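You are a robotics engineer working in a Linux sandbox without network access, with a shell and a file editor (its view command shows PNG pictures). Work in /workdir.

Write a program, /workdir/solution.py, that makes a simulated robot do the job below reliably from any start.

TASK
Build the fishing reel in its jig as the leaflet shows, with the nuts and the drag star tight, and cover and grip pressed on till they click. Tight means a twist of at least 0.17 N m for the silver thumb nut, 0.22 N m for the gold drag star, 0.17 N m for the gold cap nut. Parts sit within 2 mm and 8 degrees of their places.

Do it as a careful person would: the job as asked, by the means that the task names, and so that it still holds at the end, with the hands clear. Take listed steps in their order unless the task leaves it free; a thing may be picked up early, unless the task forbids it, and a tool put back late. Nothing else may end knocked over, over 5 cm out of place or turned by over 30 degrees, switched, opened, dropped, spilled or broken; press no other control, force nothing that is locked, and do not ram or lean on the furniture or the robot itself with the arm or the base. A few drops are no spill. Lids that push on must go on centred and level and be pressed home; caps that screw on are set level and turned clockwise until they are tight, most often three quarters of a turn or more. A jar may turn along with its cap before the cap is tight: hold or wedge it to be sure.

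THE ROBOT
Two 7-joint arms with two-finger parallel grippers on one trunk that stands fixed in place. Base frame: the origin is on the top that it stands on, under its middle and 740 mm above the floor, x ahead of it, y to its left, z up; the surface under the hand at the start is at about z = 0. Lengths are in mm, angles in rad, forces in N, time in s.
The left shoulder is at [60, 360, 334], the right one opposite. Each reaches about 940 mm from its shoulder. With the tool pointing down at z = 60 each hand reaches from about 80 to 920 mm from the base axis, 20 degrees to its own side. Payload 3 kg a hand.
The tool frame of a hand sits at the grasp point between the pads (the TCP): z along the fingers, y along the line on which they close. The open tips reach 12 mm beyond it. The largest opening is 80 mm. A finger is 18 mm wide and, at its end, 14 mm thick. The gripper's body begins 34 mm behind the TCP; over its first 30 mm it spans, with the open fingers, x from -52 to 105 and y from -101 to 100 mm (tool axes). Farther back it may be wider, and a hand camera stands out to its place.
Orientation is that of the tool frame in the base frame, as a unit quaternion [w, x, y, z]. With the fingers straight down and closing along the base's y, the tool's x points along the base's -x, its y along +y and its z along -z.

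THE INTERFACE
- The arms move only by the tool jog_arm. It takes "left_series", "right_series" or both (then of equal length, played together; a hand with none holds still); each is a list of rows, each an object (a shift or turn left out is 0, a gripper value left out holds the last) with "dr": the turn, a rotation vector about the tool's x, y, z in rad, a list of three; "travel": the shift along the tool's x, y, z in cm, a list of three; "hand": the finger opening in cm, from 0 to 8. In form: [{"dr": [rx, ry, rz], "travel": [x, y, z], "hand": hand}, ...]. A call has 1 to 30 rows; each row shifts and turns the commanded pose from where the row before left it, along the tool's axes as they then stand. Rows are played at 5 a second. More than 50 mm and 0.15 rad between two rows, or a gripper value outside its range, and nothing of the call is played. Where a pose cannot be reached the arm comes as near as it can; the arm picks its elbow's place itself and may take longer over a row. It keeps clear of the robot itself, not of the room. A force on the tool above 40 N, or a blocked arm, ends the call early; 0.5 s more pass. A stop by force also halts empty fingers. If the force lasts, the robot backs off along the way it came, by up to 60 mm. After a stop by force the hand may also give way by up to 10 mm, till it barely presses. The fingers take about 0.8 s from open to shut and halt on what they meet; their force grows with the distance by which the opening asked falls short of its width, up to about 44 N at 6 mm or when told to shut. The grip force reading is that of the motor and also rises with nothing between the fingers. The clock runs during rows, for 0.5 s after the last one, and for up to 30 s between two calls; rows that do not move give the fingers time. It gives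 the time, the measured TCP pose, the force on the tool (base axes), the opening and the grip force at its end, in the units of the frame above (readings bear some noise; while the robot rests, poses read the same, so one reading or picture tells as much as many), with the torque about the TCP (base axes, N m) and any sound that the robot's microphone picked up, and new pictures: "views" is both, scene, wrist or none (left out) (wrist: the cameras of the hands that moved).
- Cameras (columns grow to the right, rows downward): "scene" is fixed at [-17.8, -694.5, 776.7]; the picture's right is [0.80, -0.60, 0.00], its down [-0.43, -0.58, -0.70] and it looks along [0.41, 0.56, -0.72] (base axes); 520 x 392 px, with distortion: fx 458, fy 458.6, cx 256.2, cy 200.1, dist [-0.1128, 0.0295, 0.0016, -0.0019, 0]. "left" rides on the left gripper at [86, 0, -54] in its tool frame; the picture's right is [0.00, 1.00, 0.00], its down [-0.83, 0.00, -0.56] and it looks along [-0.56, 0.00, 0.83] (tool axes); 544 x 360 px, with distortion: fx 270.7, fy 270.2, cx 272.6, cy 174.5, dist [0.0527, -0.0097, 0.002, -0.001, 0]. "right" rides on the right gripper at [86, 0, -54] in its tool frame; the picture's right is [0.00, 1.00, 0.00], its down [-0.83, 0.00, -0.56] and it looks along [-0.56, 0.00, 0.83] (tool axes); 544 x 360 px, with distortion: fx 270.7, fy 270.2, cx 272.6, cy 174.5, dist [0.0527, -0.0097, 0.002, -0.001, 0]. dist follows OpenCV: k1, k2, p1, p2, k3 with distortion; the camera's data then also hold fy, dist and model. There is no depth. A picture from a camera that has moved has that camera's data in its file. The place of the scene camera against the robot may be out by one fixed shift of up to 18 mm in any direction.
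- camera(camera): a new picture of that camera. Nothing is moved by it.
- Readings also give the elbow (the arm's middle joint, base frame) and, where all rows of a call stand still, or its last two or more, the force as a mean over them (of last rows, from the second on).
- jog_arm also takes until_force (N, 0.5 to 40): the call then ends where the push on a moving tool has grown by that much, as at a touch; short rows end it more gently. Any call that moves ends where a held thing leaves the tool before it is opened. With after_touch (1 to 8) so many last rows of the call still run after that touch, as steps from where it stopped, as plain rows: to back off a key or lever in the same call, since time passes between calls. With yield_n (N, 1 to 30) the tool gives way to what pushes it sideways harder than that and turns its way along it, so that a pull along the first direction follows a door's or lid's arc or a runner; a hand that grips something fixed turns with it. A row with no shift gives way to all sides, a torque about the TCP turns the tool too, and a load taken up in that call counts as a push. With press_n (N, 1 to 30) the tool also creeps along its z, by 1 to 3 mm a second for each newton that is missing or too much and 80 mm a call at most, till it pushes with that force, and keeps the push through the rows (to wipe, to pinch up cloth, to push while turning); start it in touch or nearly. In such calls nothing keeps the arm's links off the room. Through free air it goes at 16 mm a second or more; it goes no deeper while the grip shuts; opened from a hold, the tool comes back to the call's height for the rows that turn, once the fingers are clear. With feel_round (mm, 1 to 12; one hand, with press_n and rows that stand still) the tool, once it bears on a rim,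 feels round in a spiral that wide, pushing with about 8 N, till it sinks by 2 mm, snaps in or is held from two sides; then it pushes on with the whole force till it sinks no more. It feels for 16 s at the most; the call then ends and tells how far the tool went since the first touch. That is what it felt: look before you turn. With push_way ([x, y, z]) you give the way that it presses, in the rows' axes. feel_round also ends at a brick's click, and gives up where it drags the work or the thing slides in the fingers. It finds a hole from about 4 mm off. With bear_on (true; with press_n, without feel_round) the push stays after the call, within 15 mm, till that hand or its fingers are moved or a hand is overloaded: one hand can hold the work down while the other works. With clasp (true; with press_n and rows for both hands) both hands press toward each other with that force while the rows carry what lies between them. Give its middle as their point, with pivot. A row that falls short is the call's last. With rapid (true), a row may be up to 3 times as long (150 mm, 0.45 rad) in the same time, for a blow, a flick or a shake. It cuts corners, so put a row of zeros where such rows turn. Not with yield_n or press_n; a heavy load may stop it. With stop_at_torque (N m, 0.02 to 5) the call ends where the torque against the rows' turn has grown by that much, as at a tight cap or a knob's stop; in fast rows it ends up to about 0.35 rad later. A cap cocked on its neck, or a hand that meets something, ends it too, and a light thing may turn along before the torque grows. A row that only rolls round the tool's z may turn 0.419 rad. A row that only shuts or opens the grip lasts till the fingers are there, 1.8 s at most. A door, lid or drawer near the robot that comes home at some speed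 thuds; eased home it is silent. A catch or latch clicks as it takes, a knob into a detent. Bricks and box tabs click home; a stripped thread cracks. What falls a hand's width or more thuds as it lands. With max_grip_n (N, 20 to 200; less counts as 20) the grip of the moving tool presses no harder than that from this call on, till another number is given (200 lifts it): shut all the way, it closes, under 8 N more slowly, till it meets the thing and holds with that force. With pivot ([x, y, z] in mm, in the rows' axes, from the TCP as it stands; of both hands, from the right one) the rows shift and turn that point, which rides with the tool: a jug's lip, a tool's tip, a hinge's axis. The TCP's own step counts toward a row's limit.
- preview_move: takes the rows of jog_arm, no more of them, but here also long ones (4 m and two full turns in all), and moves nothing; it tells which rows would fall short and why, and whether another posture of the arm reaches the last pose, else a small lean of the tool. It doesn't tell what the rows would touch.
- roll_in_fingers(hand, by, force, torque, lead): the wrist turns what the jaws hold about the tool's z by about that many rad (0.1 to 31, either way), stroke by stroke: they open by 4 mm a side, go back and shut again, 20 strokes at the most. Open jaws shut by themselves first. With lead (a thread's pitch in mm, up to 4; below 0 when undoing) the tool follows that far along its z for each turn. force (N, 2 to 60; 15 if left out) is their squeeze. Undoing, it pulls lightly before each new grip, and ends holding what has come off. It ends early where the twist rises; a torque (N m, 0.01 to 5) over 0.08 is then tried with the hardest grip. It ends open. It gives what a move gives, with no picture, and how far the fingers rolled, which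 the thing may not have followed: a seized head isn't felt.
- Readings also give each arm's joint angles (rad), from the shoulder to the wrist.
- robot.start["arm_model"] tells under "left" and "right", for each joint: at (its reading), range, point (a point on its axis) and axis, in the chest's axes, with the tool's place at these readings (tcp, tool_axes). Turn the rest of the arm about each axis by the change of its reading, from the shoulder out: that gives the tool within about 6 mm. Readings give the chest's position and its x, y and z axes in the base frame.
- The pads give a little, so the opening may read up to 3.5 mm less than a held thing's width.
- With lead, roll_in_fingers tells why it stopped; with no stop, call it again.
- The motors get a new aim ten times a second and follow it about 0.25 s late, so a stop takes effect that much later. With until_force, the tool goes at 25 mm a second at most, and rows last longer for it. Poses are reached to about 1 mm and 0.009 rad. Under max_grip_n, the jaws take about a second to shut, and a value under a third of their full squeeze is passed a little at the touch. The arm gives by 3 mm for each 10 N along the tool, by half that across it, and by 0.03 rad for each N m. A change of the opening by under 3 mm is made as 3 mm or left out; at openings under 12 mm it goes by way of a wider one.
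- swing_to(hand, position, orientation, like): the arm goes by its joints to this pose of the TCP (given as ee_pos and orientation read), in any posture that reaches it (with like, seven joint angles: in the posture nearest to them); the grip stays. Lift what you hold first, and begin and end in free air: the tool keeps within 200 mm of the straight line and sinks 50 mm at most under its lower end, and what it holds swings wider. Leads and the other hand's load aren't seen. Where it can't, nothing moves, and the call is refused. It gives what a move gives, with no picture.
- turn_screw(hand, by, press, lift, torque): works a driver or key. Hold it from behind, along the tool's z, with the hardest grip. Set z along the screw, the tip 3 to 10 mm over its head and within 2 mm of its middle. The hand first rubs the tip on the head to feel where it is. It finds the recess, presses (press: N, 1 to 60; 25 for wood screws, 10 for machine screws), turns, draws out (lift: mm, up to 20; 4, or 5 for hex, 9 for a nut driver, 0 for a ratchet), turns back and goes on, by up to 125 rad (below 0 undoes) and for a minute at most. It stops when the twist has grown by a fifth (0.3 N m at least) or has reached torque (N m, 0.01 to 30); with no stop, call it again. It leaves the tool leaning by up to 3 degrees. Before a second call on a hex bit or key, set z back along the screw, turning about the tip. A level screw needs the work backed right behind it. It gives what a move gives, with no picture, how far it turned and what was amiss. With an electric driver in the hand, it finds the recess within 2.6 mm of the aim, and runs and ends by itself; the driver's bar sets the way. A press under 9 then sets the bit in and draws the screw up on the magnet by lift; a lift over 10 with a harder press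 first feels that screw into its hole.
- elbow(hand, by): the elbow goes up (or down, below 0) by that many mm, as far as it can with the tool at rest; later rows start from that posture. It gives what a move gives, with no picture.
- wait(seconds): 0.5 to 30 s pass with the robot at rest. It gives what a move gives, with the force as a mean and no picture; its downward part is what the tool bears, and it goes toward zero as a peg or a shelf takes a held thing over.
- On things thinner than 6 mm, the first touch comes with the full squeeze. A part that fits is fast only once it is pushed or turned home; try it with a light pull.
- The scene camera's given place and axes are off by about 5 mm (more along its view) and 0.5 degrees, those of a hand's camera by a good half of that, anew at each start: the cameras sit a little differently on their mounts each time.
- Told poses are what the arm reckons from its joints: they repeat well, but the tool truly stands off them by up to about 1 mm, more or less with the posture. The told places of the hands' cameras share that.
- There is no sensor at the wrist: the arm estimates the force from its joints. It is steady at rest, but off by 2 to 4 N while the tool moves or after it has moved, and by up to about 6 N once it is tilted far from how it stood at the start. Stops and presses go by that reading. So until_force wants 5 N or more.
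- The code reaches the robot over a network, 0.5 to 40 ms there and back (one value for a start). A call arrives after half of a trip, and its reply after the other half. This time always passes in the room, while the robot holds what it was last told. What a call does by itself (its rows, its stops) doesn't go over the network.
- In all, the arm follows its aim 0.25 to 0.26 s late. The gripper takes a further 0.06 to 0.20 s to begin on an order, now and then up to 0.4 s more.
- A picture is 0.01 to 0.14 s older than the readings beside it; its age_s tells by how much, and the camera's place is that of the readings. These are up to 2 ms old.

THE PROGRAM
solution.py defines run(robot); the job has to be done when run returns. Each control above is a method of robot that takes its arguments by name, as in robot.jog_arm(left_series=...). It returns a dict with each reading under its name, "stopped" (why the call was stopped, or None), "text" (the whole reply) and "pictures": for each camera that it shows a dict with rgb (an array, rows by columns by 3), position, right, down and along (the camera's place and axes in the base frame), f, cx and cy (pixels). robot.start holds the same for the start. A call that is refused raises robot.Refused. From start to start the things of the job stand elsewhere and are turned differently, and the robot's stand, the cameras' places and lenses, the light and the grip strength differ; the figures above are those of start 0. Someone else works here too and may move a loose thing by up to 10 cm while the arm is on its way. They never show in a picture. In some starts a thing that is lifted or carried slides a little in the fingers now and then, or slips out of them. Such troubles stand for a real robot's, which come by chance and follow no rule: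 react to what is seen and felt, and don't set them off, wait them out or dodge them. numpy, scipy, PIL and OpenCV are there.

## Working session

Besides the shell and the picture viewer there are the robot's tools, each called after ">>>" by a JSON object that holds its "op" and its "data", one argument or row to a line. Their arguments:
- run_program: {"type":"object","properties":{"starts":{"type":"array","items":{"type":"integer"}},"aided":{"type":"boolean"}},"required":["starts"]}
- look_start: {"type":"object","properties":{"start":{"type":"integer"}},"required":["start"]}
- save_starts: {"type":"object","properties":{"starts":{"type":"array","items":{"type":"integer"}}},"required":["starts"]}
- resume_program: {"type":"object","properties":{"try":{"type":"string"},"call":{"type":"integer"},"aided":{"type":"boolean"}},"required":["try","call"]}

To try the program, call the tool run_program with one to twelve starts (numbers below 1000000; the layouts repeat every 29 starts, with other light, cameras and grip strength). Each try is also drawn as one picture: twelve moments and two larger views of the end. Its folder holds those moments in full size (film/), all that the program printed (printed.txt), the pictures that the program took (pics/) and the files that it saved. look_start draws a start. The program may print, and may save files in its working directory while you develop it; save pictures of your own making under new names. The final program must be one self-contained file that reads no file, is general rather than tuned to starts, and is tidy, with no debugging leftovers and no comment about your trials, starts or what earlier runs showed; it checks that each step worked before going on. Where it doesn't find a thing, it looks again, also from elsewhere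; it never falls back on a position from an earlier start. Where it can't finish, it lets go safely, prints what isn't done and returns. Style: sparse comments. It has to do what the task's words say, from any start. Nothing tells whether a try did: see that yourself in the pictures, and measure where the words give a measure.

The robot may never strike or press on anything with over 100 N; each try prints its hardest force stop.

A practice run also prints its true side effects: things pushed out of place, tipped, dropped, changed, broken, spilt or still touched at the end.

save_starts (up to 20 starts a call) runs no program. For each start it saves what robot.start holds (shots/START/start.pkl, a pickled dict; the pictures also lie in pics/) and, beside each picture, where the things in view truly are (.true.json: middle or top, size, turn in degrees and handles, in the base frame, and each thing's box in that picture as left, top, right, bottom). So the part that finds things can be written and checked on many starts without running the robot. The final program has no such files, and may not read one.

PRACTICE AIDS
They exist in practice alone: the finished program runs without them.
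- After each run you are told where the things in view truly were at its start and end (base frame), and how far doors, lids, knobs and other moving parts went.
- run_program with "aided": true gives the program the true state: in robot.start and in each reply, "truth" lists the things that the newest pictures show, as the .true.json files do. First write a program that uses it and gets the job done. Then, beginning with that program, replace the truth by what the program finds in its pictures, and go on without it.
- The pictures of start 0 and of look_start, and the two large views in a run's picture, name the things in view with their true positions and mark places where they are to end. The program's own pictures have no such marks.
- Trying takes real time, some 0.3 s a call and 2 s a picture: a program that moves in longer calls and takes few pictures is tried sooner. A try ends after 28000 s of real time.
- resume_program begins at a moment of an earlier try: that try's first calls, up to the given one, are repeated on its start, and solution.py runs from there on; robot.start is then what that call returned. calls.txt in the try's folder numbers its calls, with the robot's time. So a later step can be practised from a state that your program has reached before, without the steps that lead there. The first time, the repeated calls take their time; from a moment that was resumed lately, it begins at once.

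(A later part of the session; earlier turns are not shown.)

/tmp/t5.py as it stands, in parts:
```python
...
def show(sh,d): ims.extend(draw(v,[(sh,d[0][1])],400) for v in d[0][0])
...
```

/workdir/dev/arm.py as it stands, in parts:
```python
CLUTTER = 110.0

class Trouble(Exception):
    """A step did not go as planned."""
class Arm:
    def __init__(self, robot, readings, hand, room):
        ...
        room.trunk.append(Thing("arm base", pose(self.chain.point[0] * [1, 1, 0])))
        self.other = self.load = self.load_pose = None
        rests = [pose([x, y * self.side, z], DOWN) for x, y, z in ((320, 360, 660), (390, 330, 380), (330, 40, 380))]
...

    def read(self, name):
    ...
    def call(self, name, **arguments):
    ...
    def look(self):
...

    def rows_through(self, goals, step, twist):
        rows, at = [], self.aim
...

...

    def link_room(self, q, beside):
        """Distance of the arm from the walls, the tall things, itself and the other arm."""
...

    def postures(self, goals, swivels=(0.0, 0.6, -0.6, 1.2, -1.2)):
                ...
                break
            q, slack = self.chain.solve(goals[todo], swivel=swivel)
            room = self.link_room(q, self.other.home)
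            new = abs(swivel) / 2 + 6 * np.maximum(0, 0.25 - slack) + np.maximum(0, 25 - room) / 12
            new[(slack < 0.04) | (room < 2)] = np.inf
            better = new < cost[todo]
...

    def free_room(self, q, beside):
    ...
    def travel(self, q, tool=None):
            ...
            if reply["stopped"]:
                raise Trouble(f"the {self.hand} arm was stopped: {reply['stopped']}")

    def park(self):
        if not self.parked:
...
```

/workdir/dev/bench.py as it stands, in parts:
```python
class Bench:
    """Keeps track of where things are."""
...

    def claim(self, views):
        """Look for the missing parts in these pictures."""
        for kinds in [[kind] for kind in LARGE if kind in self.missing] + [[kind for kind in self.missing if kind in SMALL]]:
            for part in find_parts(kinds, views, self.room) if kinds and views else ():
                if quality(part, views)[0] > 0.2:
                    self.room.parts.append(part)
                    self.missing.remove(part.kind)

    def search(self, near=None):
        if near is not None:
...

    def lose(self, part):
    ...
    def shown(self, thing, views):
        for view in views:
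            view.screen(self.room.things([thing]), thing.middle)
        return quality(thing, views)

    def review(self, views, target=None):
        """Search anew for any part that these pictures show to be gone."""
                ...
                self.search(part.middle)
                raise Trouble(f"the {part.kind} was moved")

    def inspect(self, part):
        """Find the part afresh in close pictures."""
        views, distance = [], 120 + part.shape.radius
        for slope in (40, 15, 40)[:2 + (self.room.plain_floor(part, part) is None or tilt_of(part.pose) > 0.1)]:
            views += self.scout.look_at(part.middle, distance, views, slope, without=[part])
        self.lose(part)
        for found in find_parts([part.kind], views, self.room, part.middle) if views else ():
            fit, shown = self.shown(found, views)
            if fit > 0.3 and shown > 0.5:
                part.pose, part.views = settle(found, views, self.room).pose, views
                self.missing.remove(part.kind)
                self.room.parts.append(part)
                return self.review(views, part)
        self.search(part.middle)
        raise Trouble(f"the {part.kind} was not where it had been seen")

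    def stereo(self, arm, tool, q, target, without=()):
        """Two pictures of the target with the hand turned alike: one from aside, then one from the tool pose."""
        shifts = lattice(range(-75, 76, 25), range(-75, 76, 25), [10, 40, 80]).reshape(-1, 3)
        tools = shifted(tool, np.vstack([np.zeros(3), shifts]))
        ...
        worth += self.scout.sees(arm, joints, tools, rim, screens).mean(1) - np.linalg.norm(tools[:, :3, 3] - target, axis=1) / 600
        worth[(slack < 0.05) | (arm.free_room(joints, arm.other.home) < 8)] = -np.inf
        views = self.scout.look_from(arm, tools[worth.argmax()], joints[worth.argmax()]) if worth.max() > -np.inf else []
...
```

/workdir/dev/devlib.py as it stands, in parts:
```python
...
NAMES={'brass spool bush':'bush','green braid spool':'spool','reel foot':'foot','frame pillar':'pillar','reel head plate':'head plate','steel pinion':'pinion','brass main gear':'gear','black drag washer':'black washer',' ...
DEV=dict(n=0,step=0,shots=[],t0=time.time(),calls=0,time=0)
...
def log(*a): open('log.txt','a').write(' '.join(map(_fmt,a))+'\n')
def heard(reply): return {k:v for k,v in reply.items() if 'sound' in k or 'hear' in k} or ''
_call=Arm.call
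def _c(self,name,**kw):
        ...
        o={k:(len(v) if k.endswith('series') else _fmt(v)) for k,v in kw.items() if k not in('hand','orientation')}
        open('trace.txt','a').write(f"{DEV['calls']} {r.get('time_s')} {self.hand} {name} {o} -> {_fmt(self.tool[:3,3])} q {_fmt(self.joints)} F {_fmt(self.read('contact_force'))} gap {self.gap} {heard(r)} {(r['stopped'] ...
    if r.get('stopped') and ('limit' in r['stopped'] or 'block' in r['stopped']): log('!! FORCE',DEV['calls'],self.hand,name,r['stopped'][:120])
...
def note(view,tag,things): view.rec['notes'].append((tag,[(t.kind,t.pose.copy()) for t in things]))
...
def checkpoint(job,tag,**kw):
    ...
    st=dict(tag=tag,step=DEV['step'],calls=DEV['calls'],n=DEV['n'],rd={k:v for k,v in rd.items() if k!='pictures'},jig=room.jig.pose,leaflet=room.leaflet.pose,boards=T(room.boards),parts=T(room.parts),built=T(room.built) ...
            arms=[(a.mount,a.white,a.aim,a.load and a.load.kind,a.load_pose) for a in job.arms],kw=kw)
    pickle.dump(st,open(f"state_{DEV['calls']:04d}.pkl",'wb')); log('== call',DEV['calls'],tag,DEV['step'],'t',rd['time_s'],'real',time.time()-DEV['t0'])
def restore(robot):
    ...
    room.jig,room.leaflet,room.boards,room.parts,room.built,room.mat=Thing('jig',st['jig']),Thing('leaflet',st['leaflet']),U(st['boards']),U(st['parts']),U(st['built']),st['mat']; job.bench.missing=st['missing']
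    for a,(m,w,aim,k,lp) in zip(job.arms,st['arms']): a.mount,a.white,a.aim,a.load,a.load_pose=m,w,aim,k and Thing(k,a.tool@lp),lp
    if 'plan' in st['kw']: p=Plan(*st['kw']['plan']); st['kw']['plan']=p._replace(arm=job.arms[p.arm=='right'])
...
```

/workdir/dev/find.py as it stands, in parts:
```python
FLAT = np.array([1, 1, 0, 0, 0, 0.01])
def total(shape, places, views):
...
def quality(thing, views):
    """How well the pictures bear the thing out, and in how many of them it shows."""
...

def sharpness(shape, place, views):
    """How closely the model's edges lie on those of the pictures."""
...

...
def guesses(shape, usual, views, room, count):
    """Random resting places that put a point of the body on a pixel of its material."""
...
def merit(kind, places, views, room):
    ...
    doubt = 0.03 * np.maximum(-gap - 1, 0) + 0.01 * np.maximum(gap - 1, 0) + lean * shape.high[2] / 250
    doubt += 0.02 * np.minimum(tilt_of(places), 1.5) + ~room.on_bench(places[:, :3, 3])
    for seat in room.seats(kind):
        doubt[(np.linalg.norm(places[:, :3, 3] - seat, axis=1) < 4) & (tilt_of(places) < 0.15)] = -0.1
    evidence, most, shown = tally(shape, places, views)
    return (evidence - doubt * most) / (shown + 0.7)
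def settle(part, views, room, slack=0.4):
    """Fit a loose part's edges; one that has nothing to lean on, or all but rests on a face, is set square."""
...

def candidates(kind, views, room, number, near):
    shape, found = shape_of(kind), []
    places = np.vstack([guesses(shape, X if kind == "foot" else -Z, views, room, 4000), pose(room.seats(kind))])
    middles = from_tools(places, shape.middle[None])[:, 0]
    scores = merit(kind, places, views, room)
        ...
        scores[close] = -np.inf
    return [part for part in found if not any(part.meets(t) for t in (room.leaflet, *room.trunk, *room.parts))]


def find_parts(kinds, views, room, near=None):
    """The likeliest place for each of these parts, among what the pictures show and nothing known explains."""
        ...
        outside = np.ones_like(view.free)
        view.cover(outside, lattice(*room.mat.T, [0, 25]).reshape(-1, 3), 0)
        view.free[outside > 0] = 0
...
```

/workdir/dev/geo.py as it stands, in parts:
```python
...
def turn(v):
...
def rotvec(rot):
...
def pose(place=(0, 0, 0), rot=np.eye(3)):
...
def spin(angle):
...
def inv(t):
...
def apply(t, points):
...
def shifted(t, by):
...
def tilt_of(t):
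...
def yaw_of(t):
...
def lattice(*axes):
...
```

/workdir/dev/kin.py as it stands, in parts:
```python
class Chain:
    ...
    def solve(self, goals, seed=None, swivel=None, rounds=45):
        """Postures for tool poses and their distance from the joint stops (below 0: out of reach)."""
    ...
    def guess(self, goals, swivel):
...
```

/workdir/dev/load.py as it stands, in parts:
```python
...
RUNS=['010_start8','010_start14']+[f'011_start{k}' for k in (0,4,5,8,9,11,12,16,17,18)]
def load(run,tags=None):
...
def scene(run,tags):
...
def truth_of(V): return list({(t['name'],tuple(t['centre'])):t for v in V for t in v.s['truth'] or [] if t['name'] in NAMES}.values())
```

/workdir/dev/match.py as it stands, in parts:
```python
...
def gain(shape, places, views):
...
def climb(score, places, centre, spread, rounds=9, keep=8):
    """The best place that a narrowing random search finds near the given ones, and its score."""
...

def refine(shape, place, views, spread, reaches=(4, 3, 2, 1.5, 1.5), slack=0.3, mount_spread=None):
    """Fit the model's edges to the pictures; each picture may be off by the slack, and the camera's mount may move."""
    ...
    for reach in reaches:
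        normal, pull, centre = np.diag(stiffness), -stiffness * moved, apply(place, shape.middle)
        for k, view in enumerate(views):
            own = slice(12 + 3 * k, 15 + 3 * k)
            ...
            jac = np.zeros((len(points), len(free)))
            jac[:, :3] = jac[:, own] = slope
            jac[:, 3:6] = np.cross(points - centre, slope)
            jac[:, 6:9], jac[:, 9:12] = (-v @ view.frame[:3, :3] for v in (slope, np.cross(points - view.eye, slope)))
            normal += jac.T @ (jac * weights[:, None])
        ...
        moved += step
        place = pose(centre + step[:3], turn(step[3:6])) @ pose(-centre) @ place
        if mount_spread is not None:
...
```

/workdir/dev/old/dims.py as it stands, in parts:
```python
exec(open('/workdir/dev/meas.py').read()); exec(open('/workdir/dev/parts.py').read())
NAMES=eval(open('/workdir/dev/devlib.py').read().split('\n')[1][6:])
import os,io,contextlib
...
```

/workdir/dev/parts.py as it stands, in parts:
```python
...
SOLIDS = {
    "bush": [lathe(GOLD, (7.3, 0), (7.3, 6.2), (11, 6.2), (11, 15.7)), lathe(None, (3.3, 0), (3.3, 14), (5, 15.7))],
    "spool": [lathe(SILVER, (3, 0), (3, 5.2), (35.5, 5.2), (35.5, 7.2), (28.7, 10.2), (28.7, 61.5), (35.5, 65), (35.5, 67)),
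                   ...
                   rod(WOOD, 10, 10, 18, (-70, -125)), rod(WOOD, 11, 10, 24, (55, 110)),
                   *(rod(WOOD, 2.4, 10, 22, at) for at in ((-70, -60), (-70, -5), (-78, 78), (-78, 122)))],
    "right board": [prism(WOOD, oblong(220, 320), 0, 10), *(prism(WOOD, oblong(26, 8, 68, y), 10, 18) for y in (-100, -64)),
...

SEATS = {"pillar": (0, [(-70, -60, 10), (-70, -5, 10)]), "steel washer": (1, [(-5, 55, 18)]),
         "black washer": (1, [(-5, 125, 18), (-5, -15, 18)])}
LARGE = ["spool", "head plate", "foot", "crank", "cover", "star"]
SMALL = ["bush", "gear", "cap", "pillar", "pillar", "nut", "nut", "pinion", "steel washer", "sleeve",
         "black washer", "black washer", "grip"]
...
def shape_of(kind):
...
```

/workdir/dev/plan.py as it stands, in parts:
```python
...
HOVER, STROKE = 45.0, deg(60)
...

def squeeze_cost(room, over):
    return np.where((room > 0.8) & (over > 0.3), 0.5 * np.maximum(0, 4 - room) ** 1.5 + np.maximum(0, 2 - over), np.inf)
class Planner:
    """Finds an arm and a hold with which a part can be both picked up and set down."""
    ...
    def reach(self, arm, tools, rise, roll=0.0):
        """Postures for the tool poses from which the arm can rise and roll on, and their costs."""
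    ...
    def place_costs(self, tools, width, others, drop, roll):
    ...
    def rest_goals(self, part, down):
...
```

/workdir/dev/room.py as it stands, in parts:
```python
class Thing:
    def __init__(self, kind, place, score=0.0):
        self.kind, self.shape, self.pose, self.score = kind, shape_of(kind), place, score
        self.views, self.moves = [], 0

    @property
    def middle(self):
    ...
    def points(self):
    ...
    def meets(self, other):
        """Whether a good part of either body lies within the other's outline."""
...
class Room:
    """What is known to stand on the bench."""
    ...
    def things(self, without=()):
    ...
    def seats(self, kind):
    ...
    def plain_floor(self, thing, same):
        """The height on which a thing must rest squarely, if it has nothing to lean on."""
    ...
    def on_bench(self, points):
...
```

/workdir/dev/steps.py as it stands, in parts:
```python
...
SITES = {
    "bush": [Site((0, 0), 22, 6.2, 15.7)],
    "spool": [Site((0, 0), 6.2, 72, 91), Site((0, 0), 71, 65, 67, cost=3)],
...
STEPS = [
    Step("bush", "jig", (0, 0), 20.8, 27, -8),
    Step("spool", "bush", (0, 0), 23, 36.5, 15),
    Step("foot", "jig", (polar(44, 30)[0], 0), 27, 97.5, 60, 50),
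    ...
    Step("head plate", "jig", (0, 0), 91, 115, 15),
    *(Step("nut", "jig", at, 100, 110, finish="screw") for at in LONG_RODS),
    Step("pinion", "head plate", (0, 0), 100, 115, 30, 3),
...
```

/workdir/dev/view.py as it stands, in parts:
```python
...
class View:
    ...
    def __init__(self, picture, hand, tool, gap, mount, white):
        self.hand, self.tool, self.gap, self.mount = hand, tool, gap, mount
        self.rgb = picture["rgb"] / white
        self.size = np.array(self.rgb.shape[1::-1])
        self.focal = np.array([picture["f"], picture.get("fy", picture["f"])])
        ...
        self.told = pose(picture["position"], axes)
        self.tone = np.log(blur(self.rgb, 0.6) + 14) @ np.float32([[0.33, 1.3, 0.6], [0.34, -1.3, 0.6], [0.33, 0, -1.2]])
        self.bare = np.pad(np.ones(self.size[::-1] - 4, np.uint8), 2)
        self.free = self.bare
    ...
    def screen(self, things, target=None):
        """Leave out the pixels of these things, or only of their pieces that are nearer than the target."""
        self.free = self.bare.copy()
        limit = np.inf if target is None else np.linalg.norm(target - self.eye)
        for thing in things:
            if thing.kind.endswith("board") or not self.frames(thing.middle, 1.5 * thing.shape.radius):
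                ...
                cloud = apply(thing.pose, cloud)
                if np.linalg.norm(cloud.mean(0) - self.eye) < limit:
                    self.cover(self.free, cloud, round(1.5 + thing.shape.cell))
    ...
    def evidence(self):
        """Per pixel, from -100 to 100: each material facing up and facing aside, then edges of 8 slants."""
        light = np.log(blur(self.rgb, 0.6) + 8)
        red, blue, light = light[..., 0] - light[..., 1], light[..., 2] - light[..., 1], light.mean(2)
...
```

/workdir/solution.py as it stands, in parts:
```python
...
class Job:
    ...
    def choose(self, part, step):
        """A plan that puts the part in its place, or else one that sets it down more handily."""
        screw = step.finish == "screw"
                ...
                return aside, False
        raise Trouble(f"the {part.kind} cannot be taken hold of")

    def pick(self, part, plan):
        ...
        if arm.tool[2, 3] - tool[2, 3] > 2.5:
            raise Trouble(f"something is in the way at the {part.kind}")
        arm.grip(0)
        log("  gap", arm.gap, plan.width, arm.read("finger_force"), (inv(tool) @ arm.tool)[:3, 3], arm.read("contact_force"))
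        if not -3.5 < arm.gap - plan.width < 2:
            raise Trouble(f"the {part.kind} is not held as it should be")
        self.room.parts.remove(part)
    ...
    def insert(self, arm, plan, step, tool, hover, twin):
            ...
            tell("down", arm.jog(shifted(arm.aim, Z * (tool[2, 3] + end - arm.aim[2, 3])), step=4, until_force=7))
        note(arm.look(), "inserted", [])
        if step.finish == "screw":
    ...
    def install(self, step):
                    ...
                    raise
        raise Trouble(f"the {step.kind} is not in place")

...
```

```bash
cd /workdir/dev; python3 - <<'EOF'
import re
s=open('find.py').read()
s=s.replace("""    doubt += 0.02 * np.minimum(tilt_of(places), 1.5) + ~room.on_bench(places[:, :3, 3])
    for seat in room.seats(kind):
        doubt[(np.linalg.norm(places[:, :3, 3] - seat, axis=1) < 4) & (tilt_of(places) < 0.15)] = -0.1
""","""    doubt += 0.02 * np.minimum(tilt_of(places), 1.5) + ~room.on_bench(corners).all(1)
""")
s=s.replace("""def candidates(kind, views, room, number, near):
    shape, found = shape_of(kind), []
    places = np.vstack([guesses(shape, X if kind == "foot" else -Z, views, room, 4000), pose(room.seats(kind))])
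""","""def seated(kind, views, room, near):
    \"\"\"Parts that stand on their pegs on the boards: there is no doubt what they are.\"\"\"
    found = []
    for seat in room.seats(kind):
        part = Thing(kind, pose(seat))
        if near is None or np.linalg.norm(part.middle - near) < 30:
            part.pose = climb(lambda p: total(part.shape, p, views), part.pose[None], np.zeros(3), 1.5 * FLAT, 5)[0]
            fit, shown = quality(part, views)
            if fit > 0.1 and shown > 0.5:
                found.append(settle(part, views, room))
                part.score += 1000
    return found


def candidates(kind, views, room, number, near):
    shape, found = shape_of(kind), seated(kind, views, room, near)
    places = guesses(shape, usual_down(kind), views, room, 4000)
""")
s=s.replace("lattice(*room.mat.T, [0, 25]).reshape(-1, 3), 0)","lattice(*(room.mat + [[0, 15], [0, 0]]).T, [0, 25]).reshape(-1, 3), 0)")
open('find.py','w').write(s)
s=open('parts.py').read()
s=s.replace("(-70, -60), (-70, -5), (-78","(-72, -60.5), (-72, -5.5), (-78").replace("[(-70, -60, 10), (-70, -5, 10)]","[(-72, -60.5, 10), (-72, -5.5, 10)]")
s=s.replace("lathe(GOLD, (7.3, 0), (7.3, 6.2), (11, 6.2), (11, 15.7)), lathe(None, (3.3, 0), (3.3, 14), (5, 15.7))","lathe(GOLD, (7.3, 0), (7.3, 6.7), (11, 6.7), (11, 16)), lathe(None, (3.3, 0), (3.3, 14.3), (5, 16))")
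open('parts.py','w').write(s)
EOF
cat > t_find.py <<'EOF'
sys_argv=__import__('sys').argv
exec(open('/workdir/dev/show.py').read())
def dataset(run):
    if run in RUNS:
        V,room=scene(run,['survey']); T=truth_of(load(run,['survey','high'])[0]); return V,room,T
    room,arms,st=state(run,int(sorted(glob.glob(f'/workdir/runs/{run}/state_*.pkl'))[0][-8:-4])); room.parts=[]
    S={s['n']:s for s in pickle.load(open(f'/workdir/runs/{run}/shots_00_000.pkl','rb'))}; V=[]
    for s in S.values():
        s['mount']=st['arms'][s['hand']=='right'][0]; v=view_of(s)
        if 270<v.eye[2]<330 and len(V)<21 and s['n']>=14: V.append(v)
    return V,room,truth_of([view_of(s) for s in S.values()])
if 't_find' in sys.argv[0]:
  for run in sys.argv[1:]:
    V,room,T=dataset(run); t0=time.time(); out=[]
    for kinds in [[k] for k in LARGE]+[SMALL]:
        for p in find_parts(kinds,V,room):
            for v in V: v.screen(room.things([p]))
            q=quality(p,V); sh=sharpness(p.shape,p.pose,V); room.parts.append(p)
            d=min([np.linalg.norm(np.array(t['centre'][:2])-p.middle[:2]) for t in T if NAMES[t['name']]==p.kind] or [-1])
            out.append(f"{'**' if d>(32 if p.kind in('foot','crank') else 6) else ''}{p.kind[:7]} {d:.0f} q{q[0]:.2f} s{sh:.2f}"+(f" t{np.degrees(tilt_of(p.pose)):.0f}" if tilt_of(p.pose)>.1 else ''))
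    print(run,len(out),f'{time.time()-t0:.0f}s',' | '.join(out),flush=True)
EOF
cd ..; (python3 dev/t_find.py 012_start2 012_start0 010_start8 010_start14 011_start4 011_start5 > /tmp/a.txt 2>&1 &) ; python3 dev/t_find.py 011_start9 011_start11 011_start12 011_start16 011_start17 011_start18 > /tmp/b.txt 2>&1; sleep 15; cat /tmp/a.txt /tmp/b.txt
```

```text
012_start2 19 59s spool 0 q0.76 s0.30 t9 | head pl 1 q0.69 s0.21 | foot 0 q0.73 s0.33 t90 | crank 1 q0.72 s0.32 | cover 1 q0.71 s0.44 | star -1 q0.74 s0.41 | bush 0 q0.67 s0.34 | gear 2 q0.82 s0.35 | cap -1 q0.79 s0.37 | pillar 0 q0.29 s0.24 | pillar 0 q0.24 s0.24 | nut 1 q0.83 s0.38 | nut 0 q0.69 s0.34 | pinion 1 q0.60 s0.33 | steel w 1 q0.88 s0.50 | sleeve 2 q0.74 s0.35 | black w 1 q0.55 s0.43 | black w 1 q0.52 s0.40 | grip -1 q0.71 s0.36
012_start0 19 49s spool 0 q0.74 s0.29 | head pl 1 q0.75 s0.27 | foot 1 q0.82 s0.34 t90 | crank 1 q0.82 s0.40 t10 | cover 2 q0.70 s0.38 | star 3 q0.74 s0.36 | bush 0 q0.72 s0.35 | gear 1 q0.51 s0.25 | cap 0 q0.79 s0.30 t25 | pillar 1 q0.36 s0.25 | pillar 0 q0.29 s0.25 | nut 1 q0.88 s0.36 t9 | nut 1 q0.77 s0.34 t16 | pinion 1 q0.55 s0.31 | steel w 1 q0.78 s0.31 | sleeve 1 q0.77 s0.39 | black w 1 q0.53 s0.34 | black w 1 q0.43 s0.31 | grip -1 q0.56 s0.25 t55
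010_start8 19 50s spool 0 q0.78 s0.30 t10 | head pl 2 q0.71 s0.21 | foot 1 q0.76 s0.33 t90 | crank 1 q0.81 s0.47 t9 | cover 1 q0.74 s0.34 | star -1 q0.70 s0.28 | bush 1 q0.47 s0.31 t92 | gear 1 q0.56 s0.21 | cap -1 q0.82 s0.45 | pillar 0 q0.34 s0.27 | pillar 0 q0.27 s0.25 | nut 0 q0.80 s0.30 | nut 0 q0.80 s0.31 | pinion 1 q0.59 s0.32 | steel w 0 q0.80 s0.45 | sleeve 0 q0.70 s0.36 | black w 1 q0.54 s0.44 | black w 0 q0.51 s0.46 | grip -1 q0.68 s0.39
010_start14 19 64s spool 1 q0.81 s0.28 | head pl 1 q0.69 s0.27 | foot 1 q0.80 s0.38 t90 | crank 0 q0.80 s0.33 | cover 0 q0.73 s0.34 | star 2 q0.75 s0.28 | bush 0 q0.74 s0.35 | gear 2 q0.52 s0.31 | cap -1 q0.69 s0.26 t26 | pillar 1 q0.43 s0.30 | pillar 1 q0.31 s0.28 | nut 0 q0.84 s0.32 | nut 1 q0.75 s0.33 t17 | pinion 0 q0.62 s0.28 | steel w 1 q0.86 s0.48 | sleeve 1 q0.68 s0.34 | black w 1 q0.52 s0.38 | black w 1 q0.49 s0.44 | grip -1 q0.65 s0.37 t92
011_start4 19 58s spool 1 q0.79 s0.40 t9 | head pl 1 q0.74 s0.28 | foot 0 q0.79 s0.41 t90 | crank 0 q0.75 s0.41 | cover 1 q0.78 s0.42 | star 3 q0.61 s0.36 | bush 0 q0.70 s0.34 t13 | gear 0 q0.61 s0.36 | cap -1 q0.83 s0.33 | pillar 0 q0.22 s0.27 | pillar 1 q0.40 s0.36 | nut 1 q0.82 s0.51 | nut 0 q0.63 s0.33 | pinion 0 q0.62 s0.42 | steel w 0 q0.89 s0.53 | sleeve 1 q0.71 s0.37 | black w 1 q0.53 s0.47 | black w 0 q0.53 s0.45 | grip -1 q0.74 s0.48
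011_start5 19 58s spool 0 q0.81 s0.37 | head pl 1 q0.72 s0.27 | foot 1 q0.82 s0.40 t90 | crank 1 q0.86 s0.51 | cover 0 q0.77 s0.46 | star 3 q0.71 s0.37 | bush 0 q0.47 s0.38 | gear 1 q0.84 s0.28 | cap -1 q0.87 s0.35 | pillar 0 q0.38 s0.37 | pillar 0 q0.25 s0.29 | nut 0 q0.79 s0.44 | nut 0 q0.57 s0.42 t52 | pinion 0 q0.52 s0.34 | steel w 0 q0.83 s0.46 | sleeve 0 q0.72 s0.42 t31 | black w 0 q0.46 s0.46 | black w 0 q0.50 s0.43 | grip -1 q0.65 s0.37
011_start9 19 61s spool 0 q0.83 s0.39 | head pl 0 q0.56 s0.35 | foot 0 q0.80 s0.43 t90 | **crank 465 q0.33 s0.30 t142 | cover 0 q0.77 s0.44 | star 3 q0.72 s0.34 | bush 1 q0.80 s0.42 | gear 1 q0.79 s0.33 | cap -1 q0.82 s0.39 | pillar 1 q0.40 s0.38 | pillar 1 q0.38 s0.40 | nut 0 q0.76 s0.45 | nut 0 q0.70 s0.39 | pinion 1 q0.57 s0.36 | steel w 0 q0.75 s0.39 | sleeve 0 q0.77 s0.38 | black w 1 q0.57 s0.39 | black w 1 q0.55 s0.41 | grip -1 q0.66 s0.41
011_start11 19 53s spool 1 q0.75 s0.29 | head pl 0 q0.58 s0.22 | foot 1 q0.81 s0.41 t90 | crank 0 q0.83 s0.39 | cover 1 q0.71 s0.40 | star -1 q0.71 s0.29 | bush 1 q0.79 s0.29 | gear 0 q0.79 s0.26 | cap -1 q0.85 s0.33 | pillar 0 q0.29 s0.26 | pillar 0 q0.41 s0.31 | nut 0 q0.73 s0.32 | nut 1 q0.70 s0.32 | pinion 1 q0.61 s0.31 | steel w 0 q0.81 s0.42 | sleeve 0 q0.74 s0.34 | black w 0 q0.47 s0.38 | black w 0 q0.50 s0.36 | grip -1 q0.67 s0.39
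011_start12 19 60s spool 0 q0.77 s0.36 t10 | head pl 1 q0.73 s0.26 | foot 1 q0.70 s0.42 t90 | crank 1 q0.77 s0.30 | cover 1 q0.72 s0.36 | star -1 q0.57 s0.30 | bush 0 q0.76 s0.46 | gear 1 q0.76 s0.26 | cap -1 q0.61 s0.38 | pillar 0 q0.34 s0.38 | pillar 0 q0.42 s0.38 | nut 0 q0.70 s0.36 | nut 1 q0.71 s0.30 | pinion 1 q0.56 s0.22 | steel w 1 q0.85 s0.41 | sleeve 0 q0.74 s0.30 | black w 1 q0.42 s0.34 | black w 1 q0.40 s0.39 | grip -1 q0.48 s0.17 t47
011_start16 19 59s spool 0 q0.82 s0.33 t17 | head pl 1 q0.73 s0.28 | foot 0 q0.75 s0.40 t90 | crank 1 q0.82 s0.33 | cover 1 q0.75 s0.38 t20 | star 1 q0.68 s0.27 | bush 1 q0.82 s0.34 | gear 0 q0.81 s0.36 | cap -1 q0.83 s0.31 | pillar 1 q0.37 s0.33 | pillar 1 q0.23 s0.32 | nut 1 q0.54 s0.32 | nut 1 q0.88 s0.38 | pinion 0 q0.51 s0.25 | steel w 0 q0.81 s0.44 | sleeve 0 q0.73 s0.32 | black w 0 q0.43 s0.38 | black w 0 q0.41 s0.40 | grip -1 q0.75 s0.45
011_start17 19 65s spool 0 q0.79 s0.36 t9 | head pl 0 q0.72 s0.30 | foot 1 q0.67 s0.33 t90 | crank 0 q0.76 s0.42 | cover 1 q0.75 s0.38 | star -1 q0.75 s0.40 | bush 1 q0.64 s0.36 | gear 1 q0.80 s0.27 | cap -1 q0.83 s0.41 t25 | pillar 0 q0.37 s0.32 | pillar 0 q0.23 s0.34 | nut 0 q0.82 s0.40 | nut 0 q0.75 s0.39 | pinion 0 q0.57 s0.34 | steel w 1 q0.83 s0.47 | sleeve 1 q0.66 s0.33 | black w 0 q0.52 s0.46 | black w 0 q0.48 s0.43 | grip -1 q0.68 s0.41
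011_start18 19 55s spool 0 q0.75 s0.30 | head pl 1 q0.70 s0.22 t10 | foot 1 q0.77 s0.41 t90 | crank 1 q0.81 s0.32 t10 | cover 1 q0.66 s0.38 | star 2 q0.74 s0.27 t10 | bush 1 q0.83 s0.36 | gear 1 q0.89 s0.28 | cap -1 q0.73 s0.38 | pillar 0 q0.42 s0.34 | pillar 0 q0.39 s0.31 | nut 0 q0.74 s0.38 | nut 1 q0.90 s0.37 | pinion 1 q0.62 s0.29 | steel w 0 q0.80 s0.41 | sleeve 0 q0.79 s0.34 | black w 1 q0.38 s0.40 | black w 1 q0.40 s0.36 | grip -1 q0.62 s0.27
```

```bash
cd /workdir/dev; python3 - <<'EOF'
def sub(f,a,b,n=1):
    s=open(f).read(); assert a in s,(f,a); open(f,'w').write(s.replace(a,b) if n==0 else s.replace(a,b,n))
# view
sub('view.py',"""        self.rgb = picture["rgb"] / white
        self.size = np.array(self.rgb.shape[1::-1])""","""        self.rgb, self.white = picture["rgb"], white
        self.size = np.array(self.rgb.shape[1::-1])""")
sub('view.py',"""        self.tone = np.log(blur(self.rgb, 0.6) + 14) @ np.float32([[0.33, 1.3, 0.6], [0.34, -1.3, 0.6], [0.33, 0, -1.2]])
""","""        self.tone = np.log(blur(self.rgb, 0.6) / white + 14) @ np.float32([[0.33, 1.3, 0.6], [0.34, -1.3, 0.6], [0.33, 0, -1.2]])
""")
sub('view.py',"np.log(blur(self.rgb, 0.6) + 8)","np.log(blur(self.rgb, 0.6) / self.white + 8)")
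sub('view.py','''or only of their pieces that are nearer than the target."""
        self.free = self.bare.copy()
        limit = np.inf if target is None else np.linalg.norm(target - self.eye)
''','''or only of their pieces that may hide the target."""
        self.free = self.bare.copy()
        limit, level = (np.linalg.norm(target.middle - self.eye), target.points[:, 2].min() + 2) if target else (np.inf, -np.inf)
''')
sub('view.py',"if np.linalg.norm(cloud.mean(0) - self.eye) < limit:","if np.linalg.norm(cloud.mean(0) - self.eye) < limit and cloud[:, 2].max() > level:")
# match
sub('match.py',"slack=0.3, mount_spread=None):","slack=0.3, mount_spread=None, axes=None):")
sub('match.py',"""        normal, pull, centre = np.diag(stiffness), -stiffness * moved, apply(place, shape.middle)
""","""        normal, pull = np.diag(stiffness), -stiffness * moved
        frame = pose(apply(place, shape.middle)) if axes is None else axes
""")
sub('match.py',"""            jac[:, :3] = jac[:, own] = slope
            jac[:, 3:6] = np.cross(points - centre, slope)
""","""            jac[:, own] = slope
            jac[:, :3], jac[:, 3:6] = (v @ frame[:3, :3] for v in (slope, np.cross(points - frame[:3, 3], slope)))
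""")
sub('match.py',"place = pose(centre + step[:3], turn(step[3:6])) @ pose(-centre) @ place","place = frame @ pose(step[:3], turn(step[3:6])) @ inv(frame) @ place")
# find
sub('find.py',"""    return [part for part in found if not any(part.meets(t) for t in (room.leaflet, *room.trunk, *room.parts))]
""","""    return [part for part in found if not any(part.meets(t) for t in (room.leaflet, *room.trunk, *room.parts))
            and convincing(part, views)]
""")
sub('find.py',"""def sharpness(""","""def convincing(part, views):
    faint = part.kind == "black washer" or part.kind == "pillar" and abs(part.pose[2, 2]) > 0.8
    fit, shown = quality(part, views)
    return fit > (0.15 if faint else 0.4) and shown > 0.4


def sharpness(""")
sub('find.py',"""            fit, shown = quality(part, views)
            if fit > 0.1 and shown > 0.5:
                found.append(settle(part, views, room))
                part.score += 1000
""","""            if quality(part, views)[0] > 0.1:
                found.append(settle(part, views, room))
                part.score += 1000
""")
sub('room.py',"        self.views, self.moves = [], 0\n","        self.moves = 0\n")
# arm
s=open('arm.py').read()
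a=s.index("    def rows_through"); b=s.index("    def link_room")
s=s[:a]+'''    def path(self, goals, step, twist):
        poses = [self.aim]
        for goal in goals:
            at = poses[-1]
            shift, rot = goal[:3, 3] - at[:3, 3], rotvec(at[:3, :3].T @ goal[:3, :3])
            n = int(max(1, np.ceil(np.linalg.norm(shift) / step - 0.01), np.ceil(np.linalg.norm(rot) / twist)))
            share = np.arange(1, n + 1)[:, None] / n
            poses += list(pose(at[:3, 3] + share * shift, at[:3, :3] @ turn(share * rot)))
        return np.array(poses)

    def jog(self, *goals, step=30.0, twist=0.14, rest=0, **options):
        """Straight moves through the goals; the reply tells whether they were stopped."""
        poses = self.path(goals, step, twist)
        rows = [{"dr": rotvec(move[:3, :3]).tolist(), "travel": (move[:3, 3] / 10).tolist()} for move in inv(poses[:-1]) @ poses[1:]]
        rows += [{"travel": [0, 0, 0]}] * rest
        for i in range(0, len(rows), 30):
            reply = self.call("jog_arm", **{f"{self.hand}_series": rows[i:i + 30]}, **options)
            if reply["stopped"]:
                poses = self.path(goals, 0.2, 0.003)
                poses = poses[[np.linalg.norm((poses - self.tool)[:, :3] * [60, 60, 60, 1], axis=(1, 2)).argmin()]]
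                break
        self.aim = poses[-1]
        if "measured" in (reply["stopped"] or "") or "press_n" in options or np.linalg.norm((self.aim - self.tool)[:3, 3]) > 15:
            self.aim = self.tool
        self.mind_load()
        return reply

    def move(self, *goals, **options):
        reply = self.jog(*goals, **options)
        if reply["stopped"] or np.linalg.norm(self.tool[:3, 3] - goals[-1][:3, 3]) > 4:
            raise Trouble(f"the {self.hand} arm did not get through: {reply['stopped'] or 'out of reach'}")

    def grip(self, gap, force=GENTLE):
        self.call("jog_arm", **{f"{self.hand}_series": [{"hand": float(np.clip(gap, 0, 80)) / 10}]}, max_grip_n=force)

    def mind_load(self):
        if self.load and self.gap < self.load_gap - 2:
            raise Trouble(f"the {self.load.kind} slipped out")

'''+s[b:]
s=s.replace("CLUTTER = 110.0","CLUTTER, GENTLE, FIRM = 110.0, 20, 200")
s=s.replace("self.other = self.load = self.load_pose = None","self.other = self.load = self.load_pose = self.load_gap = None")
s=s.replace("""            new[(slack""","""            new += np.maximum(0, 300 - np.linalg.norm((goals[todo, :3, 3] - self.chain.point[0])[:, :2], axis=1)) / 50
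            new[(slack""")
s=s.replace("""                raise Trouble(f"the {self.hand} arm was stopped: {reply['stopped']}")
""","""                raise Trouble(f"the {self.hand} arm was stopped: {reply['stopped']}")
            self.mind_load()
""")
s=s.replace("""            q, slack = self.chain.solve(goals[todo], swivel=swivel)""","""            q, slack = self.chain.solve(goals[todo], swivel=swivel)""")
open('arm.py','w').write(s)
# bench
s=open('bench.py').read()
a=s.index("    def claim"); b=s.index("    def search")
s=s[:a]+'''    def claim(self, views):
        """Look for the missing parts in these pictures."""
        for _ in range(3 if views else 0):
            for kinds in [[kind] for kind in LARGE if kind in self.missing] + [[kind for kind in self.missing if kind in SMALL]]:
                for part in find_parts(kinds, views, self.room) if kinds else ():
                    self.room.parts.append(part)
                    self.missing.remove(part.kind)

'''+s[b:]
s=s.replace("view.screen(self.room.things([thing]), thing.middle)","view.screen(self.room.things([thing]), thing)")
a=s.index("    def inspect"); b=s.index("    def stereo")
s=s[:a]+'''    def inspect(self, part):
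        """Find the part afresh in close pictures, and return them."""
        views = []
        for slope in (40, 15, 40)[:2 + (self.room.plain_floor(part, part) is None or tilt_of(part.pose) > 0.1)]:
            views += self.scout.look_at(part.middle, 150 + part.shape.radius, views, slope, without=[part])
        self.lose(part)
        for found in find_parts([part.kind], views, self.room, part.middle) if views else ():
            self.shown(found, views)
            part.pose = settle(found, views, self.room).pose
            self.missing.remove(part.kind)
            self.room.parts.append(part)
            self.review(views, part)
            return views
        self.search(part.middle)
        raise Trouble(f"the {part.kind} was not where it had been seen")

'''+s[b:]
s=s.replace("(arm.free_room(joints, arm.other.home) < 8)","(arm.free_room(joints, arm.other.home) < 18)")
s=s.replace("range(-75, 76, 25), [10, 40, 80])","range(-75, 76, 25), [10, 40, 80, 120])")
open('bench.py','w').write(s)
sub('steps.py','Step("bush", "jig", (0, 0), 20.8, 27, -8)','Step("bush", "jig", (0, 0), 21, 27.5, -8)')
sub('steps.py','Step("spool", "bush", (0, 0), 23, 36.5, 15)','Step("spool", "jig", (0, 0), 24.3, 37, 15)')
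sub('steps.py','Site((0, 0), 22, 6.2, 15.7)','Site((0, 0), 22, 6.7, 16)')
sub('steps.py','Step("nut", "jig", at','Step("nut", "head plate", at')
EOF
cat > work.py <<'EOF'
class Job:
    def __init__(self, robot):
        self.room, readings = Room(), dict(robot.start)
        self.arms = [Arm(robot, readings, hand, self.room) for hand in ("left", "right")]
        self.arms[0].other, self.arms[1].other = self.arms[::-1]
        self.bench, self.planner = Bench(self.arms, self.room), Planner(self.arms, self.room)

    def host(self, step):
        return next(t for t in (self.room.jig, *self.room.built) if t.kind == step.host)

    def seat(self, step):
        host = self.host(step).pose
        at = apply(host, np.array([*step.at, (step.entry - host[2, 3])]))
        return pose([*at[:2], step.seat]) @ spin(yaw_of(host))

    def choose(self, part, step):
        """A plan that puts the part in its place, or else one that sets it down more handily."""
        screw = step.finish == "screw"
        goals = self.seat(step) @ twins(part.kind, 36 if screw else None)
        direct = self.planner.plan(part, goals, step.lean, step.drop, step.entry - step.seat + 20, STROKE * screw, 9 + 3 * part.moves)
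        if direct:
            return direct, True
        for down in downs_of(part):
            aside = self.planner.plan(part, self.planner.rest_goals(part, down), drop=3)
            if aside:
                return aside, False
        raise Trouble(f"the {part.kind} cannot be taken hold of")

    def pick(self, part, plan, earlier):
        arm, planned = plan.arm, part.pose
        arm.grip(plan.gap)
        views = self.bench.stereo(arm, shifted(plan.pick, Z * HOVER), plan.pick_joints, part.middle, [part])
        if self.bench.shown(part, views[-1:])[0] < 0.1:
            raise Trouble(f"the {part.kind} was moved")
        self.bench.review(views, part)
        self.bench.shown(part, earlier + views)
        settle(part, earlier + views, self.room, [0.8] * len(earlier) + [0.08] * len(views))
        tool = part.pose @ inv(planned) @ plan.pick
        log("pick", part.kind, "shift", part.middle - apply(planned, part.shape.middle), "tilt", np.degrees(tilt_of(part.pose)), "q", quality(part, views), [sharpness(part.shape, part.pose, [v]) for v in earlier + views])
        for view in views:
            note(view, "pick", [part])
        arm.move(shifted(tool, Z * 30), shifted(tool, Z * 12), until_force=12)
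        reply = arm.jog(tool, step=3, until_force=8)
        if arm.tool[2, 3] - tool[2, 3] > 2.5:
            raise Trouble(f"something is in the way at the {part.kind}")
        arm.grip(0)
        log("  gap", arm.gap, plan.width, arm.read("finger_force"), (inv(tool) @ arm.tool)[:3, 3], arm.read("contact_force"), reply["stopped"])
        if not -3 < arm.gap - plan.width < 2:
            raise Trouble(f"the {part.kind} is not held as it should be")
        self.room.parts.remove(part)
        held = inv(arm.tool) @ part.pose
        arm.load, arm.load_gap = part, arm.gap
        arm.load_pose = shifted(held, Y * ((inv(plan.pick) @ planned)[1, 3] - held[1, 3]))
        arm.load_seen = self.in_hand(arm, arm.look(), arm.load_pose)
        arm.move(shifted(arm.aim, Z * HOVER), step=12)

    def in_hand(self, arm, view, guess):
        """Where the picture shows the held part, in the tool's frame."""
        shape = arm.load.shape
        view.screen([])
        found = climb(lambda p: total(shape, view.tool @ p, [view]), guess[None], inv(guess)[:3, 3], (2, 0, 4, 0, 0.1, 0), 10)[0]
        fits = [refine(shape, view.tool @ p, [view], (0.5, 0.3, 2, 0.003, 0.05, 0.003), slack=0.01, axes=view.tool) for p in (guess, found)]
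        marks = [sharpness(shape, fit, [view]) + 0.5 * quality(Thing(arm.load.kind, fit), [view])[0] for fit in fits]
        fit = inv(view.tool) @ fits[int(marks[1] > marks[0] + 0.03)]
        log("  in hand", [[(inv(view.tool) @ f @ inv(guess))[:3, 3], np.degrees(rotvec((inv(view.tool) @ f @ inv(guess))[:3, :3]))[1]] for f in fits], marks, "gap", arm.gap)
        note(view, "held", [Thing(arm.load.kind, view.tool @ fit)])
        return fit

    def has_slid(self, arm, view):
        seen = self.in_hand(arm, view, arm.load_seen)
        before, now = (view.project(apply(view.tool @ p, arm.load.shape.corners)) for p in (arm.load_seen, seen))
        log("   px", np.linalg.norm(now - before, axis=1).mean())
        if np.linalg.norm(now - before, axis=1).mean() < 1.2:
            return False
        arm.load_pose, arm.load_seen = seen @ inv(arm.load_seen) @ arm.load_pose, seen
        return True

    def lowest_hover(self, arm, tool, q, rise):
        tools = shifted(tool, (rise + np.arange(0, 130, 8.0))[:, None] * Z)
        joints, slack = arm.chain.solve(tools, q, rounds=20)
        ok = (arm.free_room(joints, arm.other.home) > 12) & (slack > 0.03)
        best = ok.argmax() if ok.any() else (slack > 0.03).sum() - 1
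        return tools[best], joints[best]

    def set_down(self, arm):
        goal, q = self.planner.put_down(arm)
        hover, q = self.lowest_hover(arm, goal @ inv(arm.load_pose), q, 25)
        arm.other.park()
        arm.travel(q, hover)
        self.has_slid(arm, arm.look())
        tool = goal @ inv(arm.load_pose)
        arm.move(pose([*tool[:2, 3], hover[2, 3]], tool[:3, :3]), shifted(tool, Z * 10), until_force=12)
        arm.jog(shifted(tool, -Z * 2), step=2, until_force=6)
        part = self.let_go(arm, hover)
        part.pose, part.moves = goal, part.moves + 1
        self.room.parts.append(part)

    def let_go(self, arm, hover):
        part, arm.load = arm.load, None
        arm.grip(max(arm.load_gap + 7, 13))
        arm.jog(shifted(arm.aim, Z * max(10, hover[2, 3] - arm.aim[2, 3])), step=12, until_force=15)
        return part

    def mount(self, arm, plan, step, twin):
        part, host = arm.load, self.host(step)
        depth = step.entry - step.seat
        hover, q = self.lowest_hover(arm, self.seat(step) @ twin @ inv(arm.load_pose), plan.place_joints, depth + 25)
        views = self.bench.stereo(arm, hover, q, self.seat(step)[:3, 3] + Z * depth, [host])
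        self.has_slid(arm, views[-1])
        for view in views:
            view.screen([*(t for t in self.room.built if t.middle[2] > host.pose[2, 3] and t is not host), Thing(part.kind, view.tool @ arm.load_pose)])
        before = host.pose
        host.pose = refine(host.shape, host.pose, views, (1, 1, 0.5, 0.001, 0.001, 0.01), (3, 2, 1.5, 1.5), 0.08)
        log("  host", host.kind, host.pose[:3, 3] - before[:3, 3], np.degrees(rotvec(host.pose[:3, :3] @ before[:3, :3].T)), [sharpness(host.shape, host.pose, [v]) for v in views])
        for view in views:
            note(view, "host", [host])
        for _ in range(3):
            tool = self.seat(step) @ twin @ inv(arm.load_pose)
            arm.move(pose([*tool[:2, 3], max(arm.aim[2, 3], tool[2, 3] + depth + 6)], tool[:3, :3]), shifted(tool, Z * (depth + 6)), step=5, until_force=10)
            if not self.has_slid(arm, arm.look()):
                break
        checkpoint(self, "entry", plan=plan, twin=twin, tool=tool, hover=hover)
        self.insert(arm, plan, step, tool, hover, twin)

    def lower(self, arm, height, pace=2.0):
        """Go straight down; False if the part bears on something before."""
        for _ in range(12):
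            reply = arm.jog(shifted(arm.aim, Z * (height - arm.aim[2, 3])), step=pace, until_force=8)
            level = arm.tool[2, 3]
            log("   lower", level - height, arm.read("contact_force"), (reply["stopped"] or "")[:60], heard(reply))
            if level < height + 1:
                return True
            arm.jog(shifted(arm.aim, Z * (level - 2.5 - arm.aim[2, 3])), step=1.25)
            if arm.tool[2, 3] > level - 1:
                break
        return False

    def feel(self, arm, centre):
        """Bear lightly on the rim and circle outward until the part sinks."""
        level = arm.tool[2, 3]
        angles = np.sqrt(np.arange(20, 1000, 14.0))
        spiral = centre + np.c_[np.cos(angles), np.sin(angles)] * angles[:, None] * 0.1
        for i, arc in enumerate(np.array_split(spiral, len(spiral) // 3)):
            arm.jog(*pose(np.c_[arc, np.full(len(arc), level - 2.2)], arm.aim[:3, :3]))
            if arm.tool[2, 3] < level - 1.1:
                log("   felt", i, arm.tool[:2, 3] - centre, arm.read("contact_force"))
                arm.jog(pose([*arm.tool[:2, 3], level - 2.2], arm.aim[:3, :3]))
                return True
        log("   felt nothing")
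        return False

    def insert(self, arm, plan, step, tool, hover, twin):
        release = tool[2, 3] + max(plan.drop, 3)
        if step.finish:
            return
        for _ in range(4):
            if self.lower(arm, release, 3) or arm.tool[2, 3] < tool[2, 3] + 4 or not self.feel(arm, tool[:2, 3]):
                break
        log("  inserted", arm.tool[:3, 3] - tool[:3, 3], "drop", plan.drop)
        if arm.tool[2, 3] > max(release + 3, tool[2, 3] + step.entry - step.seat - 3):
            raise Trouble(f"the {step.kind} does not go in")
        place = arm.tool @ arm.load_pose
        part = self.let_go(arm, hover)
        self.check(arm, part, step, place)

    def check(self, arm, part, step, place):
        part.pose = pose(self.seat(step)[:3, 3]) @ spin(yaw_of(place) if place[2, 2] > 0 else yaw_of(self.seat(step)))
        self.room.built.append(part)
        views = []
        for slope in (50, 35):
            views += self.bench.scout.look_at(part.middle, 160, views, slope, [arm], [part])
        self.bench.shown(part, views)
        places = shifted(part.pose, np.arange(-3, step.entry - step.seat + 8)[:, None] * Z)
        scores = gain(part.shape, places, views)
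        fit = refine(part.shape, places[scores.argmax()], views, (1, 1, 2, 0.02, 0.02, 0.05))
        log("  check", fit[:3, 3] - part.pose[:3, 3], np.degrees(rotvec(fit[:3, :3] @ part.pose[:3, :3].T)), quality(part, views), sharpness(part.shape, fit, views), "best", scores.argmax() - 3, truth(part.kind, self.room.jig.pose))
        part.pose = fit
        for view in views:
            note(view, "check", [part])

    def recover(self):
        for arm in self.arms:
            if arm.load and arm.gap < arm.load_gap - 2:
                self.bench.missing.append(arm.load.kind)
                arm.load = None
                arm.grip(30)
                arm.jog(shifted(arm.aim, Z * 40), until_force=15)
                self.bench.search(arm.tool[:3, 3])
            elif arm.load:
                raise Trouble("still held")
            elif not arm.parked:
                arm.grip(max(arm.gap + 7, 13))
                arm.jog(shifted(arm.aim, Z * 40), step=12, until_force=15)

    def install(self, step):
        for attempt in range(6):
            try:
                if step.kind not in [p.kind for p in self.room.parts]:
                    self.bench.search()
                part = next((p for p in self.room.parts if p.kind == step.kind), None)
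                if not part:
                    break
                views = self.bench.inspect(part)
                for view in views:
                    note(view, "inspect", [part])
                t0 = time.process_time()
                plan, direct = self.choose(part, step)
                log("plan", part.kind, part.middle, np.degrees(tilt_of(part.pose)), direct, plan.cost, plan.arm.hand, "drop", plan.drop, "hold", plan.hold[:3, 3], "lean", np.degrees(np.arcsin(plan.hold[2, 0])), "cpu", time.process_time() - t0)
                twin = inv(self.seat(step)) @ plan.goal
                part.pose = plan.pick @ inv(plan.hold)
                self.pick(part, plan, views)
                if direct:
                    return self.mount(plan.arm, plan, step, twin)
                self.set_down(plan.arm)
            except Trouble as trouble:
                log("TROUBLE", trouble)
                self.recover()
        raise Trouble(f"the {step.kind} is not in place")
EOF
python3 - <<'EOF'
def sub(f,a,b,n=1):
    s=open(f).read(); assert a in s,(f,a); open(f,'w').write(s.replace(a,b,n))
s=open('plan.py').read()
s+='''
    def put_down(self, arm):
        """A free place for what the arm holds, and the posture for it."""
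        part, others = arm.load, self.room.points()
        for down in (*downs_of(part), max(part.shape.rests, key=lambda d: -(arm.tool @ arm.load_pose)[2, :3] @ d)):
            goals = self.rest_goals(part, down)
            tools = goals @ inv(arm.load_pose)
            q, cost = self.reach(arm, tools, HOVER)
            ok = np.isfinite(cost)
            if ok.any():
                cost[ok] += self.place_costs(tools[ok], arm.gap, others, 3, 0)[0] + 0.1 * np.linalg.norm(q[ok] - arm.joints, axis=1)
            if np.isfinite(cost).any():
                return goals[cost.argmin()], q[cost.argmin()]
        raise Trouble(f"there is no place to put the {part.kind} down")
'''
s=s.replace('''def squeeze_cost''','''def downs_of(part):
    """Ways for a part to rest: as usual, else on its side."""
    return usual_down(part.kind), *[d for d in part.shape.rests if abs(d @ usual_down(part.kind)) < 0.5][:1]


def squeeze_cost''')
open('plan.py','w').write(s)
sub('arm.py',"self.load_gap = None","self.load_seen = self.load_gap = None")
sub('devlib.py',"a.load and a.load.kind,a.load_pose)","a.load and a.load.kind,a.load_pose,a.load_seen,a.load_gap)")
sub('devlib.py',"for a,(m,w,aim,k,lp) in zip(job.arms,st['arms']): a.mount,a.white,a.aim,a.load,a.load_pose=m,w,aim,k and Thing(k,a.tool@lp),lp","for a,(m,w,aim,k,lp,*x) in zip(job.arms,st['arms']): a.mount,a.white,a.aim,a.load,a.load_pose,a.load_seen,a.load_gap=m,w,aim,k and Thing(k,a.tool@lp),lp,*(x or (lp,20))")
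sub('devlib.py',"def heard(","def truth(kind,jig): return [(t['centre']-jig[:3,3],t['size']) for t in DEV['last'].get('truth') or [] if NAMES.get(t['name'])==kind and np.linalg.norm((t['centre']-jig[:3,3])[:2])<70]\ndef heard(")
sub('devrun.py',"LAST=2","LAST=6")
EOF
python3 -c "
import json,glob; print(json.load(open(glob.glob('/workdir/shots/0/pics/*left.true.json')[0])))" | cut -c1-600; ./build.sh devlib devrun; rm -f /tmp/mem.log
```

```text
{'time_s': 0.0, 'things': [{'name': 'green braid spool', 'centre': [347.0, 353.0, 56.0], 'size': [71.0, 71.0, 92.0], 'yaw': 180.0, 'tilt': 0, 'foot_top_z': [10.0, 102.0]}, {'name': 'reel foot', 'centre': [232.0, 447.0, 13.0], 'size': [92.0, 26.0, 64.0], 'yaw': 167.0, 'tilt': 90, 'foot_top_z': [0.0, 26.0]}, {'name': 'frame pillar', 'centre': [267.0, 255.0, 42.0], 'size': [13.0, 13.0, 64.0], 'yaw': -95.0, 'tilt': 0, 'foot_top_z': [10.0, 74.0]}, {'name': 'frame pillar', 'centre': [262.0, 200.0, 42.0], 'size': [13.0, 13.0, 64.0], 'yaw': -95.0, 'tilt': 0, 'foot_top_z': [10.0, 74.0]}, {'name': 'reel
```

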